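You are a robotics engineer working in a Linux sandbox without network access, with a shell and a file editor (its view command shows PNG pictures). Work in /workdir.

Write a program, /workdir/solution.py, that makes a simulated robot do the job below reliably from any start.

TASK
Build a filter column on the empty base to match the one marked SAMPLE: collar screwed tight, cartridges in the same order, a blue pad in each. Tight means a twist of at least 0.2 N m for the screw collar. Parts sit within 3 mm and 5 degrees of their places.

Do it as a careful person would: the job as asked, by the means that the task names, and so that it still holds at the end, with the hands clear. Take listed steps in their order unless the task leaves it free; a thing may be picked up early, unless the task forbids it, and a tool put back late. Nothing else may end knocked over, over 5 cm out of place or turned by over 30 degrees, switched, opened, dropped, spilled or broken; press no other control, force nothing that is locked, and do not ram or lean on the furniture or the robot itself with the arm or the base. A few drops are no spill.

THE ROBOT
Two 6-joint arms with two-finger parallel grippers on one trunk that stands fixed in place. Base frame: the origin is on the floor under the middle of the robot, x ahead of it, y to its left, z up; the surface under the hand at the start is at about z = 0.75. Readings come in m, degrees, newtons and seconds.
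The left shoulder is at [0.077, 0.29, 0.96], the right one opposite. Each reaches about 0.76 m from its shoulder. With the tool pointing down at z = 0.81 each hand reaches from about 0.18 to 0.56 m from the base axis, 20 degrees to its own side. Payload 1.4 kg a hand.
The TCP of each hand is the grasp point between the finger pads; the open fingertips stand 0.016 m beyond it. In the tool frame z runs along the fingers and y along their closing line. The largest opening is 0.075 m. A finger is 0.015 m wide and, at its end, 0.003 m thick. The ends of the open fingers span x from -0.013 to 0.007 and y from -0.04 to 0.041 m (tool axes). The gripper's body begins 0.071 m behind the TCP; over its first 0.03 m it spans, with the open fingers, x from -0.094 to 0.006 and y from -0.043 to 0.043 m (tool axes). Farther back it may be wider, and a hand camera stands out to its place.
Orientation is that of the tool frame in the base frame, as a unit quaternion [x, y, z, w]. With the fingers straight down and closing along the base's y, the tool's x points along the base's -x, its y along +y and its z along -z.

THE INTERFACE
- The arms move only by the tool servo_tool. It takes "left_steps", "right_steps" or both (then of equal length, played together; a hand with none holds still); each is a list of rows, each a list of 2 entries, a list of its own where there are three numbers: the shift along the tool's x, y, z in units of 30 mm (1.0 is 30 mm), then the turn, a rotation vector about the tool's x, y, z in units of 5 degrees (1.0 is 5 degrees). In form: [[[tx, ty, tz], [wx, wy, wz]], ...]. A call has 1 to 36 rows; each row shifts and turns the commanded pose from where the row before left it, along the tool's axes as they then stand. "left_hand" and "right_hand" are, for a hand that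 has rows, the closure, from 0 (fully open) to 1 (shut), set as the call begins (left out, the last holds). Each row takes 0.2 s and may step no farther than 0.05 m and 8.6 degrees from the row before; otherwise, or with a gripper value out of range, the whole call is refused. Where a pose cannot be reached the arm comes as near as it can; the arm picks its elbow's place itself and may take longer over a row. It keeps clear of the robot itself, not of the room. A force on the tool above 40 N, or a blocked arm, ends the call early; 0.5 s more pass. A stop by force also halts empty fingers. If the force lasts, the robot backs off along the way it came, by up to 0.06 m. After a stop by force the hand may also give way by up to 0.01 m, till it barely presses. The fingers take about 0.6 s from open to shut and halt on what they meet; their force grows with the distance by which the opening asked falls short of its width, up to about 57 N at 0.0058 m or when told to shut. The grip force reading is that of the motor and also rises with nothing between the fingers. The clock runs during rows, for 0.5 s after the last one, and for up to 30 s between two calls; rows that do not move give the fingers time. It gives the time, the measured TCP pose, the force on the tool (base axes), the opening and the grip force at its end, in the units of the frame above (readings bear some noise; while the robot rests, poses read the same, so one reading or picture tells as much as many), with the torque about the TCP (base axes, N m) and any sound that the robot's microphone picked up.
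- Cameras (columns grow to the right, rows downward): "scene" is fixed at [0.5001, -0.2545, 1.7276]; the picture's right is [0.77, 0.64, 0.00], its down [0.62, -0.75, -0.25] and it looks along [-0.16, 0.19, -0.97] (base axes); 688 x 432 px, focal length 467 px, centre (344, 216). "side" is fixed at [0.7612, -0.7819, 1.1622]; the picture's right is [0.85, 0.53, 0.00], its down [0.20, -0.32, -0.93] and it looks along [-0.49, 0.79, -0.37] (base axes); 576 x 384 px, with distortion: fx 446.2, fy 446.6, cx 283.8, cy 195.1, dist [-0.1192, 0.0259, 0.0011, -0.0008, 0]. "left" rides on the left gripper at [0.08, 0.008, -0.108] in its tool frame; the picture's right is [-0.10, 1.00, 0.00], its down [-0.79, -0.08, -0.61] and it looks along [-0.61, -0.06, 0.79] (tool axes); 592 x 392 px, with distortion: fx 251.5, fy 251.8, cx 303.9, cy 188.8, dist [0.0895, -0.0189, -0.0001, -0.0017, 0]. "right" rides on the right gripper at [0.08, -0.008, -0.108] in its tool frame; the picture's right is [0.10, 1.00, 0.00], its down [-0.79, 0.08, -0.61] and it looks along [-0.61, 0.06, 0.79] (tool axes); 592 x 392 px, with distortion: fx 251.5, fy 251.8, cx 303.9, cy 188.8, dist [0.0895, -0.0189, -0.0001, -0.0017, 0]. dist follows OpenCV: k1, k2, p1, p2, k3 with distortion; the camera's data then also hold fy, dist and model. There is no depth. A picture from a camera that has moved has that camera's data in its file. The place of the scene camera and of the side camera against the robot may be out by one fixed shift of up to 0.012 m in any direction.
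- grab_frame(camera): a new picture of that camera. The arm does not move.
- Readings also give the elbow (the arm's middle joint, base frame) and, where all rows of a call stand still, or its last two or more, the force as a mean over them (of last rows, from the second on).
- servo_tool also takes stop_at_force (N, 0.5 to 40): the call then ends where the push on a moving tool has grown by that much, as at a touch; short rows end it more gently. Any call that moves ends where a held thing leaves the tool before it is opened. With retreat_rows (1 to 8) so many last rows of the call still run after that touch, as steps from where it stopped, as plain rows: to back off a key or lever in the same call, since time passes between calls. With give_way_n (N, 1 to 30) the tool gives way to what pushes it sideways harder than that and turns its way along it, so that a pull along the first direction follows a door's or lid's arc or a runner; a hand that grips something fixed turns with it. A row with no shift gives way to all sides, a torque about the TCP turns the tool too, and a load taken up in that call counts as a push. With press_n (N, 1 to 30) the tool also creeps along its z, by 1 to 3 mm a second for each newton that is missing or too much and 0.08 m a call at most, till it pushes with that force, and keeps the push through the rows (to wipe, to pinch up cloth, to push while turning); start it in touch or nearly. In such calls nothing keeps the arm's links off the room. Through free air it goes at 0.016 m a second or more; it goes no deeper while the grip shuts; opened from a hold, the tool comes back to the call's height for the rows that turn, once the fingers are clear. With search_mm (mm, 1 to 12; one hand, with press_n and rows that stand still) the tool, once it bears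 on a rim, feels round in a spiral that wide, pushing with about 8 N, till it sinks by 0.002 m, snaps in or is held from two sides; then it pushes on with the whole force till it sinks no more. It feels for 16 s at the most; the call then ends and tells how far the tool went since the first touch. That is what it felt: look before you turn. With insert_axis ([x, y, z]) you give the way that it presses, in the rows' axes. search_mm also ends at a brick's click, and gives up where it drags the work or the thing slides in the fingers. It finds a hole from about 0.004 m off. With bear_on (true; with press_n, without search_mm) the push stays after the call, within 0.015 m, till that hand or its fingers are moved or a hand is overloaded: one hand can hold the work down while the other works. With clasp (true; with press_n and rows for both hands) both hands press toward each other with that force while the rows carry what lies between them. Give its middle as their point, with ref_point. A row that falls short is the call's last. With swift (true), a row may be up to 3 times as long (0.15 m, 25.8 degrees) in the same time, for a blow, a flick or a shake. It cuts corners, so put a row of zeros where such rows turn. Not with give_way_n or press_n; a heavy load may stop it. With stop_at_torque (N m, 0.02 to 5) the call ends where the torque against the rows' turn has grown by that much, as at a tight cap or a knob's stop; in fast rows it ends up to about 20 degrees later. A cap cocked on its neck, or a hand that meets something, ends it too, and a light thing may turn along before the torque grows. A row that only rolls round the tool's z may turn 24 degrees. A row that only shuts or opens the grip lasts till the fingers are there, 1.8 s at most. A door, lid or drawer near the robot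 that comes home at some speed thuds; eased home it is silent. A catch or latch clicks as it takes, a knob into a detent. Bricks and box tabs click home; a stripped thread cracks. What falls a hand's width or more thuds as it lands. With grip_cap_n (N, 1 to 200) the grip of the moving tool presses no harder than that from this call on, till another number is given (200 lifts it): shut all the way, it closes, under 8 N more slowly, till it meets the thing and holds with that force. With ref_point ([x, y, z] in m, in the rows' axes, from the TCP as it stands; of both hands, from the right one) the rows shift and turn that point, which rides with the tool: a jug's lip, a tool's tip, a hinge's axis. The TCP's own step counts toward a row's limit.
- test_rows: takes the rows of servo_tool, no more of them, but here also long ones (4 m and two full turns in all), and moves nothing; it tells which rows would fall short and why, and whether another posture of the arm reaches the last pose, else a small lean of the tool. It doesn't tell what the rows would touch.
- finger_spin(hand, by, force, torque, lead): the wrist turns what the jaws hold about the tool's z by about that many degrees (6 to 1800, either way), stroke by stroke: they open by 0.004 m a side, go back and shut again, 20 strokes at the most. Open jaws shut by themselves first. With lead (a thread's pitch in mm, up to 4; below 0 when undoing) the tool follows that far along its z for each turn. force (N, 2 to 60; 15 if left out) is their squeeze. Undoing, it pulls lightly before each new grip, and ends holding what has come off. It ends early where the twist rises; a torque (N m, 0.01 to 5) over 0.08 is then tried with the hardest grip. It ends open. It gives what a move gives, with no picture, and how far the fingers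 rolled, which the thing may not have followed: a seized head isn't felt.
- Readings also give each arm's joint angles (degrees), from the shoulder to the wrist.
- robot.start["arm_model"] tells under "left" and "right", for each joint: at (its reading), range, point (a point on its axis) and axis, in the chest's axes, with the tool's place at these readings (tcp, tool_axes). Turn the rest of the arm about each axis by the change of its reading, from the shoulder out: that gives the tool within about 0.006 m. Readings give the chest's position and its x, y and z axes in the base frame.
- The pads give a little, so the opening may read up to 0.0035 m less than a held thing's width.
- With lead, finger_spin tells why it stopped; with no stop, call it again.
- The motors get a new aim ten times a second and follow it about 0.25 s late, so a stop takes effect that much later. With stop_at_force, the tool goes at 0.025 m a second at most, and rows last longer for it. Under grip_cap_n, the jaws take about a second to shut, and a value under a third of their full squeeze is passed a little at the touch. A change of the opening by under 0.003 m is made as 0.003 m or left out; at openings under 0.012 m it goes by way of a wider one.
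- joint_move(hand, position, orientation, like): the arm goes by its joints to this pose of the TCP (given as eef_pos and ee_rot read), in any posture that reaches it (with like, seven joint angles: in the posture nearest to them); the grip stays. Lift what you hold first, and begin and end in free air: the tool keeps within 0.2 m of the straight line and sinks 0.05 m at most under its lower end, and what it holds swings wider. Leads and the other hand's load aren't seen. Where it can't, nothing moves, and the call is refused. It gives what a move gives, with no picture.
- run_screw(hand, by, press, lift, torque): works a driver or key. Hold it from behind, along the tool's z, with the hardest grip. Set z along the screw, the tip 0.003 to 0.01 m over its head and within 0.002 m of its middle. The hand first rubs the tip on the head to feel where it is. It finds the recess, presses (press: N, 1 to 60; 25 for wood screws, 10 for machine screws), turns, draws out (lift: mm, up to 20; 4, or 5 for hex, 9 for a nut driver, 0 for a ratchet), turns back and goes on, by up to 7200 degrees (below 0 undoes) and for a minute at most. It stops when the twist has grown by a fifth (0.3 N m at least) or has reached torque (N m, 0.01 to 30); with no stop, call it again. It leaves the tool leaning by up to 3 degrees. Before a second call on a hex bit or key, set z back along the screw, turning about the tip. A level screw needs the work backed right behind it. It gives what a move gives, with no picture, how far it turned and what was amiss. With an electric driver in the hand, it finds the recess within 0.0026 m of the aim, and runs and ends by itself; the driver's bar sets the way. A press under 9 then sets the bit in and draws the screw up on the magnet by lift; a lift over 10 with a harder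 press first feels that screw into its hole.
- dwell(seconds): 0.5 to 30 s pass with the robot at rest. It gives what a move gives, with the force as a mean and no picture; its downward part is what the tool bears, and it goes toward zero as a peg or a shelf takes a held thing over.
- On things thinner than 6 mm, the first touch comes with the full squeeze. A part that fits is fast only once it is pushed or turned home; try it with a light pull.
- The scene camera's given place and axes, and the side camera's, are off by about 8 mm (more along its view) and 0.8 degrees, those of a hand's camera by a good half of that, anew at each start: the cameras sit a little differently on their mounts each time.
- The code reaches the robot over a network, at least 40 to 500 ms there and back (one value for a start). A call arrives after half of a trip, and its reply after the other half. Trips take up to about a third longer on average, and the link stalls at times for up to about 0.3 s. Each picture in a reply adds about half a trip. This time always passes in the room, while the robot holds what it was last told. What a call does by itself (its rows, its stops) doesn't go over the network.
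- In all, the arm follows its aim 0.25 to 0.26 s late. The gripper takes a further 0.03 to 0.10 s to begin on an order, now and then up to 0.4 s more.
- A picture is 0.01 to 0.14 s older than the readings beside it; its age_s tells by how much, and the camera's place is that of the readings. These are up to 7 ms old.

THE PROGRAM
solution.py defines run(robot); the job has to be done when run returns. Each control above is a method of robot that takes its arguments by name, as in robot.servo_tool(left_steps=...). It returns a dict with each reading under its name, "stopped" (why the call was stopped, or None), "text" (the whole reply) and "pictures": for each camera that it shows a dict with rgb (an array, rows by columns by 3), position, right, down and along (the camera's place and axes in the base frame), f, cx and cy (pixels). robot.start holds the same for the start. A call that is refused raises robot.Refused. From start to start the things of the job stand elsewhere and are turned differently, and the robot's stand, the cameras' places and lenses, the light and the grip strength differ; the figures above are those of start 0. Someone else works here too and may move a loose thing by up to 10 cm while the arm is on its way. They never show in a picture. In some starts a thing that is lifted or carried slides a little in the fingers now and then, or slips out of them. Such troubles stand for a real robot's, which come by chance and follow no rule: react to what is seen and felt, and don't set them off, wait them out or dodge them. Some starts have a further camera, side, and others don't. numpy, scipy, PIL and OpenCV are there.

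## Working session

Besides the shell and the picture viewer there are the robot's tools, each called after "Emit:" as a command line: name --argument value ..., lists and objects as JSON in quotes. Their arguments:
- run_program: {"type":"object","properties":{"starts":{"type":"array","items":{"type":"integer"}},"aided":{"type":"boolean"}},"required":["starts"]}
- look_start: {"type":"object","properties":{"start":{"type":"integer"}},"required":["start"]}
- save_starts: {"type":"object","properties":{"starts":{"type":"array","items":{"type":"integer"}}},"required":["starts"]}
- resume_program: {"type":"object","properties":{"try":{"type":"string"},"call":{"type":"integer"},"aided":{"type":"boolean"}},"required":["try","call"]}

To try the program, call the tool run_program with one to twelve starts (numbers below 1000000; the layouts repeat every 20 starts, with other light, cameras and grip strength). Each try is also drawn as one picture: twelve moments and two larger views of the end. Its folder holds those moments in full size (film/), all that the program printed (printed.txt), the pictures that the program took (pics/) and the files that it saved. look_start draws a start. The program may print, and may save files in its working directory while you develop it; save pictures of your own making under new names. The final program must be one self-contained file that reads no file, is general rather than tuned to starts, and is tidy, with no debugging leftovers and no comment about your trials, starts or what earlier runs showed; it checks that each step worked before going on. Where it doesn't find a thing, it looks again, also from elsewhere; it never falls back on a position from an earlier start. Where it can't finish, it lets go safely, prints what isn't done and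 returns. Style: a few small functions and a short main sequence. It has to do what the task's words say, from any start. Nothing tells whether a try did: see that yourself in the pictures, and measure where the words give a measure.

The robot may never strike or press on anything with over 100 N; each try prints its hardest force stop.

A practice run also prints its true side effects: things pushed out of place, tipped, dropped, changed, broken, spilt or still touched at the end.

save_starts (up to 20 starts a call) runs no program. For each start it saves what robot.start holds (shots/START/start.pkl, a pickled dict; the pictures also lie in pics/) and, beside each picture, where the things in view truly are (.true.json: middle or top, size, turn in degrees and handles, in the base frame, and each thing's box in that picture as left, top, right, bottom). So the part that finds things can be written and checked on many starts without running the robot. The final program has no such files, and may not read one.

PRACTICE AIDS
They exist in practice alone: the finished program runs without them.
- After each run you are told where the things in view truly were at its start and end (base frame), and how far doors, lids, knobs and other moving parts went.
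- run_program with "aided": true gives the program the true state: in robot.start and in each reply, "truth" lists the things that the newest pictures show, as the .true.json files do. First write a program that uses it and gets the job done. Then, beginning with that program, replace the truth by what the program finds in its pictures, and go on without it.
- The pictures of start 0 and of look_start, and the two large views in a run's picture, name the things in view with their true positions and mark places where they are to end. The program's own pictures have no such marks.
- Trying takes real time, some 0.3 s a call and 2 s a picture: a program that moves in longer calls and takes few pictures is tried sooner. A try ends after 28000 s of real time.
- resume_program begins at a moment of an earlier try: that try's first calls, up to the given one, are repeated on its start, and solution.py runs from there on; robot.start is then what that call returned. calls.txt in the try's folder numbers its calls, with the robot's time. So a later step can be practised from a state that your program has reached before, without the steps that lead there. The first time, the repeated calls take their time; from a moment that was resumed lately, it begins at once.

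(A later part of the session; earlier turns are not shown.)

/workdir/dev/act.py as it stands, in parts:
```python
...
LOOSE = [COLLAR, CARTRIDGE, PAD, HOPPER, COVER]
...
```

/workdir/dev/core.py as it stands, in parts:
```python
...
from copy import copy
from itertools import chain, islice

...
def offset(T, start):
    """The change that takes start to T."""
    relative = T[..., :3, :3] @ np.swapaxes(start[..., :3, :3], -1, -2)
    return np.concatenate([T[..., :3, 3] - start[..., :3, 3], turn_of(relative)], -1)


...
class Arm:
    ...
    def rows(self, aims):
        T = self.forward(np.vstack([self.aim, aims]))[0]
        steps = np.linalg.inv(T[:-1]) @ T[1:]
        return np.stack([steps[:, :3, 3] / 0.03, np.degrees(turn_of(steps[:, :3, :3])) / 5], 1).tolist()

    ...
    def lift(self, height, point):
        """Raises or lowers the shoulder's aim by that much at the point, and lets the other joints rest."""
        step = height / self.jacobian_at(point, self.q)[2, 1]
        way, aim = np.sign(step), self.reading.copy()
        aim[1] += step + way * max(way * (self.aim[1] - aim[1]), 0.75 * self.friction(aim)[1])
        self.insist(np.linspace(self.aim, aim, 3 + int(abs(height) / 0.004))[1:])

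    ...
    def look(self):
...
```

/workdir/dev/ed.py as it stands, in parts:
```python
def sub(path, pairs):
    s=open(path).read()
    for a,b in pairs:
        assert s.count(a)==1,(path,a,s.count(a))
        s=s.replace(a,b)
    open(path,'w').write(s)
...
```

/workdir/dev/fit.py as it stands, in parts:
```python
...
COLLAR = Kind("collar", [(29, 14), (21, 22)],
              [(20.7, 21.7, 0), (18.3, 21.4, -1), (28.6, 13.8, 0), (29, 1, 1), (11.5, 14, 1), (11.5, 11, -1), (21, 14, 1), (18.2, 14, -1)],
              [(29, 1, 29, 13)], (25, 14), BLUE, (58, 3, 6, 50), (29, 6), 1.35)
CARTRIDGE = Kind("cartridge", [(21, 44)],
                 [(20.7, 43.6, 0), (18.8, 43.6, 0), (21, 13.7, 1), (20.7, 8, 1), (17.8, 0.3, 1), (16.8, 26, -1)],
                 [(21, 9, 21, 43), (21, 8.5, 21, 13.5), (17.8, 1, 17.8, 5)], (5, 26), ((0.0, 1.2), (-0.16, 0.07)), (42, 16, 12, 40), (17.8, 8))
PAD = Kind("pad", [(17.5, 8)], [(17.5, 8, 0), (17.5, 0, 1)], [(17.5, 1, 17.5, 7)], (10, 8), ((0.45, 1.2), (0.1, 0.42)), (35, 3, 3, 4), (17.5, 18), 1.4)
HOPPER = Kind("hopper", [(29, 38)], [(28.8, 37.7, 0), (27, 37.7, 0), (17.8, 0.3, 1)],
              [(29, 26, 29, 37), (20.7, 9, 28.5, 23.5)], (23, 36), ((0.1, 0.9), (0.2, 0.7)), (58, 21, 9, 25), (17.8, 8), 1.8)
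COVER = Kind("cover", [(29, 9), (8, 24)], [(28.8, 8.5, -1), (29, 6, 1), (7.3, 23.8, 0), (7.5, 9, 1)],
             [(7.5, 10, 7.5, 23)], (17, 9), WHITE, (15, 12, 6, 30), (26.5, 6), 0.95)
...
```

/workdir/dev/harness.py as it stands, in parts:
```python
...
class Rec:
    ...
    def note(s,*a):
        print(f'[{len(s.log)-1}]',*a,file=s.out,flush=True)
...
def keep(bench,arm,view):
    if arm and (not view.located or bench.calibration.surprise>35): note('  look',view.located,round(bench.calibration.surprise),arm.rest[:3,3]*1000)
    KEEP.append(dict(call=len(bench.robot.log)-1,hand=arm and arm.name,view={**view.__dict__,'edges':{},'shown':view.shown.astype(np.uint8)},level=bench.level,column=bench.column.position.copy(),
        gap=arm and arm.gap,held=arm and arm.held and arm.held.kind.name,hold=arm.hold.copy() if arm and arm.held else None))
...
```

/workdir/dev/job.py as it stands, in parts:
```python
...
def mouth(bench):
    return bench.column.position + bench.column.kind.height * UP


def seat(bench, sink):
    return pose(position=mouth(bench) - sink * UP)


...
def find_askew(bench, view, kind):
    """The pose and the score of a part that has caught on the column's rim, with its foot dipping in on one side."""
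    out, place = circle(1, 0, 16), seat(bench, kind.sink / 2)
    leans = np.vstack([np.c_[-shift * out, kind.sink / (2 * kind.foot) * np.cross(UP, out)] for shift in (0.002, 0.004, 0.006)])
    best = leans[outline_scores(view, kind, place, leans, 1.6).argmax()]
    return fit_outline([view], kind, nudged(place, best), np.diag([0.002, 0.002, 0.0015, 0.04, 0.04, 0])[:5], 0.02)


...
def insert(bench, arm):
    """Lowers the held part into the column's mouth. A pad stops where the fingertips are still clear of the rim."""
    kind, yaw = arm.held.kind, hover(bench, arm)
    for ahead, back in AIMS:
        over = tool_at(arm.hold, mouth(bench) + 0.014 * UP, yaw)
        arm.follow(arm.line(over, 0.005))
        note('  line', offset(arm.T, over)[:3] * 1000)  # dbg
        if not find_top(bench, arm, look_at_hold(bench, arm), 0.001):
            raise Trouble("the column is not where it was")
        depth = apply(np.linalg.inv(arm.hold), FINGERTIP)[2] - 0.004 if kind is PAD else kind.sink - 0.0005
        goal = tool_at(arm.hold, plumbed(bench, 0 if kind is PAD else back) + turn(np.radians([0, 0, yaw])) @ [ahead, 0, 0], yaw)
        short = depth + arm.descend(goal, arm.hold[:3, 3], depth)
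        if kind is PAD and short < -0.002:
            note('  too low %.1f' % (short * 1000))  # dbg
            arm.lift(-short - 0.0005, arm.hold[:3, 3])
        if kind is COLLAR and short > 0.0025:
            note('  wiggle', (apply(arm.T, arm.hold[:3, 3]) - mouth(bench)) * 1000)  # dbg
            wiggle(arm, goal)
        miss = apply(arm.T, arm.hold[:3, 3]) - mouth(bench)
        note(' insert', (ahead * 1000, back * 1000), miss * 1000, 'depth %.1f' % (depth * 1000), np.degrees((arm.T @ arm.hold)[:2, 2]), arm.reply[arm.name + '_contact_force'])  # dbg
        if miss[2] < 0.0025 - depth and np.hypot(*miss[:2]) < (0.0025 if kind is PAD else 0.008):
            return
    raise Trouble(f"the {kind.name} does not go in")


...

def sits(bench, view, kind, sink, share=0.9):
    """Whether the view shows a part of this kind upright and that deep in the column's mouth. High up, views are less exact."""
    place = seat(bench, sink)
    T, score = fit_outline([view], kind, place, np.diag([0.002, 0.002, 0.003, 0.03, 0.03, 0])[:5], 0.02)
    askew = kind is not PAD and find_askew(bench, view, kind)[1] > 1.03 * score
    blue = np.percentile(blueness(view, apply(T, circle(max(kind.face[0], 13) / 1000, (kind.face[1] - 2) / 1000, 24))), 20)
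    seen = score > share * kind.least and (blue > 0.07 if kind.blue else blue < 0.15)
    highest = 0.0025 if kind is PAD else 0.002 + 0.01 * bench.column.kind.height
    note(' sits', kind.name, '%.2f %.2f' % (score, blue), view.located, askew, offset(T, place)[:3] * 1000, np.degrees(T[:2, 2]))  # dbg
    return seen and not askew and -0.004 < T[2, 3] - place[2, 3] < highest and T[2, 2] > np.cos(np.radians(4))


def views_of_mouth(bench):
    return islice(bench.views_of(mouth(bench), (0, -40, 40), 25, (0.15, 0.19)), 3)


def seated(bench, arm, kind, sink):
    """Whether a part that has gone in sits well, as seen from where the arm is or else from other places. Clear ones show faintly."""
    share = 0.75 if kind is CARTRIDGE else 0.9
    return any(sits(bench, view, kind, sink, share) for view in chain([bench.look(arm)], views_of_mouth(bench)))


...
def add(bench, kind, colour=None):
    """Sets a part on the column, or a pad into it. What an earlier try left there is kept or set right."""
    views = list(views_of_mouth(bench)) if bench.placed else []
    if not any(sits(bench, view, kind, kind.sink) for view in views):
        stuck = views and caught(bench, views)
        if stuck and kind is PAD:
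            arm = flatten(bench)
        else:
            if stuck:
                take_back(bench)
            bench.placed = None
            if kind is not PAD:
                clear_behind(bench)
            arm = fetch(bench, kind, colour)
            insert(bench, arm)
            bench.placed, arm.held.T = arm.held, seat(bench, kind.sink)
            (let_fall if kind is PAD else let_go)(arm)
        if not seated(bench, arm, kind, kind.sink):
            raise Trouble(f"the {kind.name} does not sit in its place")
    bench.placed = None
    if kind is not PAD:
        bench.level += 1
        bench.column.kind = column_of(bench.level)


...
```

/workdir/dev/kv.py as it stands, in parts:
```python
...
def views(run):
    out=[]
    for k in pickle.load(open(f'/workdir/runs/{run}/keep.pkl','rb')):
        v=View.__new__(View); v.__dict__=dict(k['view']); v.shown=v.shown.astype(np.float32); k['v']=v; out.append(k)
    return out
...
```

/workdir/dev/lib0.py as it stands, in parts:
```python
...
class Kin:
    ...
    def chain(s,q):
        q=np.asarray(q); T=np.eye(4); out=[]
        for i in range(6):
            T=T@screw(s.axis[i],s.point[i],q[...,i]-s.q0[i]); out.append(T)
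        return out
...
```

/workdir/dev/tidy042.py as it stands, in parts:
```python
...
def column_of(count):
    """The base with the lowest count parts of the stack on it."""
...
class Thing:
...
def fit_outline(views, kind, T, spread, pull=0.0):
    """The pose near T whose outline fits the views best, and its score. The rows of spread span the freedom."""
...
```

View /tmp/a.png

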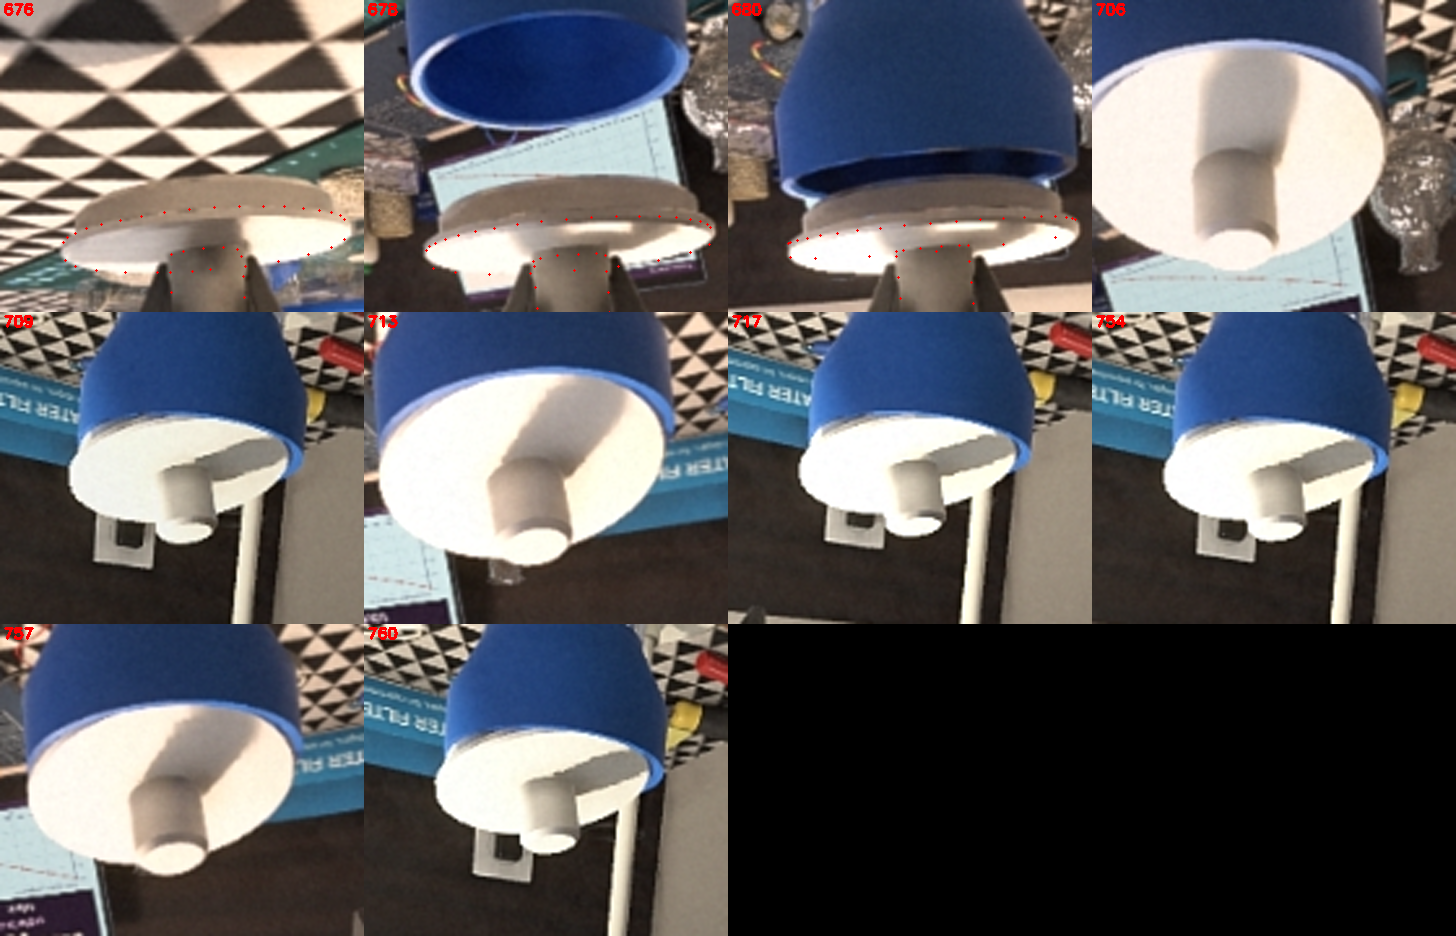

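```bash
cd /workdir/dev; cat > an14.py <<'P'
import glob,re,numpy as np
from fit import *
KS={k.name:k for k in (COLLAR,CARTRIDGE,PAD,HOPPER,COVER)}
from collections import Counter,defaultdict
C=defaultdict(Counter); rows=defaultdict(list)
for f in sorted(glob.glob('../runs/0[3-5][0-9]_*/notes.txt')):
    if int(f[8:11])<35 or int(f[8:11]) in (48,49,50,51): continue
    seq=[];last=None
    for l in open(f):
        m=re.match(r'\[(\d+)\]  sits (\w+) (\S+) (\S+) (\w+) (\w+) \[(.*)\] \[(.*)\]',l)
        if m:
            k=KS[m[2]]; off=np.array(m[7].split(),float); tilt=np.hypot(*np.array(m[8].split(),float))
            ok=float(m[3])>(0.75 if k is CARTRIDGE else 0.9)*k.least and (float(m[4])>0.07 if k.blue else float(m[4])<0.15) and m[6]=='False' and -4<off[2]<(2.5 if k is PAD else 4.3) and tilt<4
            if last!=k.name and seq: C[last][''.join(seq)]+=1; seq=[]
            seq.append('+' if ok else '-'); last=k.name
            rows[k.name].append((f[8:20],int(m[1]),float(m[3]),m[6],off,tilt,ok))
        elif ('fetch' in l or 'tighten' in l or 'done' in l) and seq: C[last][''.join(seq)]+=1; seq=[]
for k in C: print(k,dict(C[k]))
for r in rows['cover']:
    if not r[-1] or r[5]>2 or abs(r[4][2])>1.5: print(r)
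P
python an14.py; cat ../runs/0[345]*/notes.txt | grep -B8 "sits cover" | grep "top hopper" | sed 's/.*\[//; s/\]//' | awk '{d=sqrt($1*$1+$2*$2); print d}' | sort -n | tail -8 | tr '\n' ' '; grep -h "fetch cover" ../runs/0[345]*/notes.txt | awk '{for(i=1;i<=NF;i++) if($i=="pitch") print $(i+1)}' | sort | uniq -c
```

```text
collar {'+': 155}
cartridge {'+': 305, '+++': 3}
pad {'+': 302, '-': 1, '-+': 1, '--+': 2, '--------------+': 1}
hopper {'+': 74, '-++': 1, '+++++++': 1}
cover {'+': 71, '++': 3, '-+++': 1, '----+': 1}
('039_start252', 665, 1.11, 'True', array([ 2.67, -2.12,  7.81]), np.float64(1.312097557348538), False)
('052_start314', 706, 1.49, 'True', array([-7.1 ,  2.77,  3.03]), np.float64(3.6272992708074145), False)
('052_start314', 709, 1.27, 'True', array([-3.21,  2.44, -0.01]), np.float64(2.194014585183973), False)
('052_start314', 713, 1.37, 'True', array([-0.76,  1.15,  0.52]), np.float64(5.775647149887188), False)
('052_start314', 717, 1.34, 'True', array([-1.97,  2.83, -1.67]), np.float64(2.911374245953275), False)
('052_start314', 760, 1.4, 'False', array([ 0.33, -0.13,  1.84]), np.float64(2.4806853891616325), np.True_)
0.538516 0.629365 1.07898 1.17444 1.29252 2.13581 2.605 3.03916       5 30.0
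     25 35.0
     17 40.0
     17 45.0
     27 50.0
      6 55.0
```

```bash
cd /workdir/dev; cat kv.py; cat > t_cov.py <<'P'
from kv import *
from job import *
import job,glob,types,sys
from multiprocessing import Pool
job.note=lambda *a:0
def one(run):
    out=[]
    try: V=views(run)
    except Exception as e: return out
    calls={int(l[1:l.index(']')]) for l in open(f'../runs/{run}/notes.txt') if 'sits cover' in l}
    if run=='052_start314': calls|={754,757}
    for k in V:
        if k['call'] in calls:
            b=types.SimpleNamespace(column=Thing(column_of(6),k['column'])); v=k['v']; place=seat(b,COVER.sink)
            T,s=fit_outline([v],COVER,place,np.diag([0.002,0.002,0.003,0.03,0.03,0])[:5],0.02)
            A,a=find_askew(b,v,COVER)
            out.append((run,k['call'],round(s,2),round(a/s,3),round(np.degrees(np.arccos(T[2,2])),1),round(np.degrees(np.arccos(A[2,2])),1),(offset(T,place)[:3]*1000).round(1)))
    return out
runs=[r.split('/')[2] for r in sorted(glob.glob('../runs/0[345]*/keep.pkl')) if 35<=int(r[8:11]) and int(r[8:11]) not in (48,49,50,51)]
with Pool(4) as p: R=sum(p.map(one,runs),[])
for r in sorted(R,key=lambda r:-r[3])[:24]: print(*r)
print(len(R),np.percentile([r[3] for r in R],[5,50,90]),np.percentile([r[5] for r in R],[5,50,90]))
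P
time python t_cov.py
```

```text
import pickle,sys,numpy as np,cv2
from act import *
import core,fit,find,plan,act
def _n(*a): pass
for m in (core,fit,find,plan,act): m.note=_n
def views(run):
    out=[]
    for k in pickle.load(open(f'/workdir/runs/{run}/keep.pkl','rb')):
        v=View.__new__(View); v.__dict__=dict(k['view']); v.shown=v.shown.astype(np.float32); k['v']=v; out.append(k)
    return out
def things(run,which=-1):
    l=[x for x in open(f'/workdir/runs/{run}/notes.txt') if ' things ' in x][which].split(' things ')[1]
    out=[]
    for p in l.split('; '):
        w=p.split(); xy=[x for x in w if ',' in x][0]
        out.append((w[0],np.r_[[float(a) for a in xy.split(',')],TABLE],w))
    return out
052_start314 709 1.27 1.433 2.2 12.4 [-3.2  2.4 -0. ]
052_start314 717 1.34 1.373 2.9 12.4 [-2.   2.8 -1.7]
052_start314 713 1.37 1.34 5.8 13.7 [-0.8  1.1  0.5]
052_start314 757 1.54 1.08 6.3 8.6 [2.2 0.3 3.3]
052_start314 706 1.49 1.076 3.6 13.1 [-7.1  2.8  3. ]
039_start252 665 1.11 1.043 1.3 7.3 [ 2.7 -2.1  7.8]
052_start314 760 1.34 1.024 2.3 4.6 [ 0.2 -0.   1.8]
036_start215 620 2.29 1.005 0.4 0.3 [-3.7 -0.4 -0. ]
039_start252 667 2.26 1.002 1.0 0.5 [-2.1 -1.3  0.5]
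036_start221 637 2.15 1.0 0.7 0.8 [-0.   0.8  0.2]
041_start275 643 2.46 0.999 0.4 0.5 [0.7 0.1 0.1]
045_start295 621 2.39 0.999 0.3 0.5 [0.4 0.7 0.1]
041_start275 645 2.57 0.998 0.8 1.0 [ 0.7  0.4 -0.1]
037_start241 645 1.91 0.997 0.7 0.8 [0.2 1.7 0.6]
037_start241 647 2.28 0.997 0.4 0.5 [0.4 0.7 0.4]
040_start257 664 2.1 0.997 0.2 0.7 [-1.7 -0.2  0.5]
047_start301 596 2.03 0.997 0.3 0.5 [1.5 0.4 0.1]
047_start317 626 2.11 0.997 0.3 0.6 [-0.  -0.   0.1]
036_start232 644 2.03 0.995 0.5 0.3 [-1.9  0.2  0.1]
039_start252 669 2.16 0.995 1.2 0.4 [-1.8 -2.2 -0.8]
041_start278 592 1.6 0.994 0.1 0.5 [ 1.9  0.6 -0.6]
037_start244 614 2.11 0.991 0.1 0.5 [-0.2 -0.6 -0.8]
036_start226 657 2.3 0.989 0.2 0.1 [ 0.9  0.3 -0.1]
036_start234 695 2.28 0.988 0.3 0.5 [-2.6  1.6  0.2]
88 [0.89725 0.97    1.0006 ] [0.235 1.1   4.53 ]
real	0m12.542s
user	0m11.434s
sys	0m7.834s
```

```bash
cd /workdir/dev; cat > t_cov2.py <<'P'
from kv import *
from job import *
import job,glob,types,sys,re
from multiprocessing import Pool
job.note=lambda *a:0
KS={k.name:k for k in LOOSE}
def one(run):
    out=[]
    try: V=views(run)
    except Exception as e: return out
    calls={int(m[1]):m[2] for l in open(f'../runs/{run}/notes.txt') for m in [re.match(r'\[(\d+)\]  sits (\w+)',l)] if m}
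    for k in V:
        if calls.get(k['call']) in ('cartridge','hopper','collar'):
            kind=KS[calls[k['call']]]; sink=kind.height if kind is COLLAR and k['level']==1 else kind.sink
            b=types.SimpleNamespace(column=Thing(column_of(k['level']),k['column'])); v=k['v']; place=seat(b,sink)
            T,s=fit_outline([v],kind,place,np.diag([0.002,0.002,0.003,0.03,0.03,0])[:5],0.02)
            A,a=find_askew(b,v,kind)
            out.append((run,k['call'],kind.name+str(k['level'])*(kind is COLLAR),round(s,2),round(a/s,3),round(np.degrees(np.arccos(T[2,2])),1),round(np.degrees(np.arccos(A[2,2])),1)))
    return out
runs=[r.split('/')[2] for r in sorted(glob.glob('../runs/0[345]*/keep.pkl')) if 35<=int(r[8:11]) and int(r[8:11]) not in (48,49,50,51)]
with Pool(4) as p: R=sum(p.map(one,runs),[])
for n in ('collar0','collar1','cartridge','hopper'):
    for r in sorted([r for r in R if r[2]==n],key=lambda r:-r[4])[:7]: print(*r)
P
time python t_cov2.py
```

```text
040_start265 73 collar0 2.47 0.989 1.3 0.9
041_start271 61 collar0 2.17 0.987 0.6 1.6
037_start244 75 collar0 2.25 0.985 0.5 1.0
052_start311 68 collar0 2.35 0.985 0.9 0.3
040_start248 74 collar0 2.1 0.983 0.5 1.3
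040_start261 67 collar0 1.88 0.983 0.3 1.4
037_start248 75 collar0 2.05 0.981 0.9 0.6
039_start259 211 collar1 1.75 0.621 1.0 5.8
052_start316 205 collar1 1.95 0.6 1.4 6.6
035_start213 206 collar1 2.06 0.589 1.2 6.2
041_start279 206 collar1 1.58 0.589 0.6 8.2
047_start302 204 collar1 2.01 0.55 0.8 6.7
052_start319 199 collar1 2.01 0.548 0.9 7.1
052_start318 204 collar1 2.06 0.545 1.6 7.7
041_start274 445 cartridge 1.4 0.942 2.6 5.6
045_start297 412 cartridge 1.48 0.94 1.4 5.5
052_start311 485 cartridge 1.11 0.907 0.3 11.5
045_start295 507 cartridge 1.42 0.901 0.6 4.5
039_start251 469 cartridge 0.83 0.854 0.4 15.0
052_start309 431 cartridge 0.98 0.854 0.3 10.6
039_start256 505 cartridge 0.91 0.851 0.2 12.8
052_start311 603 hopper 2.4 0.979 0.5 1.3
047_start300 564 hopper 2.31 0.957 1.3 1.8
043_start285 588 hopper 2.01 0.945 1.6 4.9
036_start213 515 hopper 2.07 0.925 0.3 3.5
035_start219 578 hopper 2.11 0.923 1.4 4.5
039_start253 536 hopper 2.14 0.918 1.5 3.8
037_start240 542 hopper 2.21 0.902 1.5 3.4
real	0m53.387s
user	1m29.508s
sys	0m12.809s
```

```bash
cd /workdir/dev; mkdir -p bak052; cp core.py fit.py find.py plan.py act.py job.py bak052/; python3 - <<'P'
from ed import sub
sub('job.py',[('''def sits(bench, view, kind, sink, share=0.9):
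    """Whether the view shows a part of this kind upright and that deep in the column's mouth. High up, views are less exact."""''',
'''def verdict(bench, view, kind, sink, share=0.9):
    """1 if the view shows a part of this kind upright and that deep in the column's mouth, -1 if caught on the rim, else 0."""'''),
('> 1.03 * score','> 1.015 * score'),
('''    return seen and not askew and -0.004 < T[2, 3] - place[2, 3] < highest and T[2, 2] > np.cos(np.radians(4))''',
'''    return -1 if askew else int(seen and -0.004 < T[2, 3] - place[2, 3] < highest and T[2, 2] > np.cos(np.radians(4)))'''),
('''    return any(sits(bench, view, kind, sink, share) for view in chain([bench.look(arm)], views_of_mouth(bench)))''',
'''    verdicts = (verdict(bench, view, kind, sink, share) for view in chain([bench.look(arm)], views_of_mouth(bench)))
    return any(votes > 0 for votes in accumulate(verdicts))'''),
('''    if not any(sits(bench, view, kind, kind.sink) for view in views):''','''    if sum(verdict(bench, view, kind, kind.sink) for view in views) <= 0:''')])
sub('core.py',[('from itertools import chain, islice','from itertools import accumulate, chain, islice')])
P
grep -n "sits(" *.py | grep -v "^t_\|^an\|tidy\|final_v1"; RES="'052_start314',760" ./mk.sh core.py fit.py find.py plan.py act.py harness.py job.py; sed -n '758,763p' ../runs/052_start314/calls.txt | cut -c1-150
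```

```text
758 1383.8 s servo_tool
759 1391.0 s servo_tool
760 1391.0 s grab_frame
761 1392.3 s servo_tool
762 1393.5 s servo_tool
763 1396.4 s servo_tool
```

Emit:
resume_program --try "052_start314" --call 760

```text
start 314: the program ran to its end; ended at 1560 s after 85 calls; force stops 0; side effects: none; picture: runs/053_start314/film.png
truly, at the start (base frame, m): column base middle [0.587, 0.05, 0.778], turned 71.0 degrees; quartz cartridge middle [0.414, -0.195, 0.772], turned 172.0 degrees; strainer pad middle [0.466, 0.144, 0.754], turned 51.0 degrees; carbon cartridge middle [0.424, -0.086, 0.772], turned 143.0 degrees; strainer pad middle [0.411, 0.296, 0.754], turned 88.0 degrees; porcelain cartridge middle [0.522, -0.112, 0.772], turned 94.0 degrees; strainer pad middle [0.387, 0.085, 0.754], turned -126.0 degrees; granite cartridge middle [0.496, -0.292, 0.772], turned 13.0 degrees; strainer pad middle [0.416, 0.222, 0.754], turned -69.0 degrees; filling hopper middle [0.572, 0.183, 0.769], turned 159.0 degrees; dust cover middle [0.527, -0.182, 0.762], turned 86.0 degrees; screw collar middle [0.448, 0.012, 0.761], turned -7.0 degrees; sample column middle [0.543, 0.302, 0.88], turned -92.0 degrees; porcelain sand sachet middle [0.675, -0.24, 0.758]
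truly, at the end (base frame, m): column base middle [0.587, 0.05, 0.778], turned 70.0 degrees; quartz cartridge middle [0.586, 0.05, 0.832], turned -178.0 degrees; strainer pad middle [0.587, 0.051, 0.948], turned 41.0 degrees; carbon cartridge middle [0.586, 0.05, 0.868], turned 143.0 degrees; strainer pad middle [0.585, 0.05, 0.876], turned 57.0 degrees; porcelain cartridge middle [0.587, 0.051, 0.904], turned 84.0 degrees; strainer pad middle [0.586, 0.051, 0.912], turned -125.0 degrees; granite cartridge middle [0.587, 0.05, 0.94], turned 44.0 degrees; strainer pad middle [0.586, 0.05, 0.84], turned -88.0 degrees; filling hopper middle [0.587, 0.05, 0.973], turned 119.0 degrees; dust cover middle [0.587, 0.049, 0.997], turned 107.0 degrees; screw collar middle [0.587, 0.05, 0.807], turned -152.0 degrees; sample column middle [0.543, 0.302, 0.88], turned -92.0 degrees
truly, parts that move: lamp button slides from 0 (shut) to 3 (open) mm: -0 at the start, -0 to -0 on the way, -0 at the end; lamp head turns from 0 (shut) to 45 (open) degrees: -0 at the start, -0 to -0 on the way, -0 at the end
Mishap: the collar is not where it was.
Mishap: the cover does not sit in its place.
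The column is built.
```

```bash
cd /workdir/dev; grep -v "   d \|refind" ../runs/053_start314/notes.txt | tail -28 | cut -c1-150; python3 - <<'P'
from ed import sub
sub('job.py',[('FINGERTIP)[2] - 0.004 if','FINGERTIP)[2] - 0.006 if'),
('''        if kind is PAD and short < -0.002:
            note('  too low %.1f' % (short * 1000))  # dbg
            arm.lift(-short - 0.0005, arm.hold[:3, 3])
''','')])
P
unset RES; ./mk.sh core.py fit.py find.py plan.py act.py harness.py job.py; tail -1 ../solution.py
```

```text
[760]  sits cover 1.54 -0.06 False True [2.16 0.3  3.29] [-6.26  0.13]
[760]  sits cover 1.34 -0.04 False True [ 0.21 -0.03  1.83] [-2.27  0.33]
[763]   look False 3 [0. 0. 0.]
[763]  over 1.44 [-1.22 -1.04  0.78] [-1.45  1.11 -2.85]
[774]  at [-3.73  1.08 -3.79] [ 0.15  1.78 -0.42]
[777]   look False 3 [ 0.  0. -0.]
[777]   hold cover 14.6 [13.05  0.43 21.77] 1.12 1.37 [1.43 0.   0.14] -3.6 [0.53]
[777]  set down [0.44 0.08 0.75] -30
[779]   hold cover 14.6 [11.93  0.43 22.68] 0.95 1.12 [-0.38 -0.    0.38] 1.4 
[796] fetch cover None [0.45 0.08 0.75] left cost 3.1 yaw -30 pitch 50.0 False 1483.0
[798]   sync [-0.08 -0.01 -0.03  0.32  0.09 -0.  ] None
[799]  confirm cover None True [2.21] [ 0.87 -0.5   0.  ]
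[801]  over 1.45 [ 0.74 -0.1   0.  ] [-4.02  2.39 -3.92]
[811]  at [-0.19 -0.87  0.17] [-0.07 -0.29 -0.13]
[814]   hold cover 14.6 [16.61  0.43 22.29] 1.09 1.11 [ 0.13 -0.    3.05] -0.4 [0.12]
[816]   look False 4 [ 0. -0. -0.]
[816]   hold cover 14.6 [14.18  0.43 20.44] 1.31 1.31 [ 0.   -0.   -2.83] 0.0 
[816]   top hopper 2.25 [ 1.81 -2.15  0.  ]
[817]   line [-0.98  1.28 -6.84]
[818]   look False 4 [-0. -0. -0.]
[818]   hold cover 14.6 [16.34  0.43 22.27] 1.12 1.12 [ 0.    0.   -5.18] 0.0 
[818]   top hopper 1.68 [-0.73  1.18  0.  ]
[818]   lean [-0. -0. -0.]
[831]  insert (0.5, 1.2) [ 0.92  0.1  -8.81] depth 5.5 [ 1.38 -0.73] [-8.5, 3.5, -3.2]
[836]   look False 4 [0. 0. 0.]
[836]  sits cover 2.23 -0.05 False False [ 0.08  0.12 -0.07] [-0.11  0.12]
[845] done 1544.7
[845] cpu 184
    note('done', bench.arms[0].reply['t'])  # dbg
```

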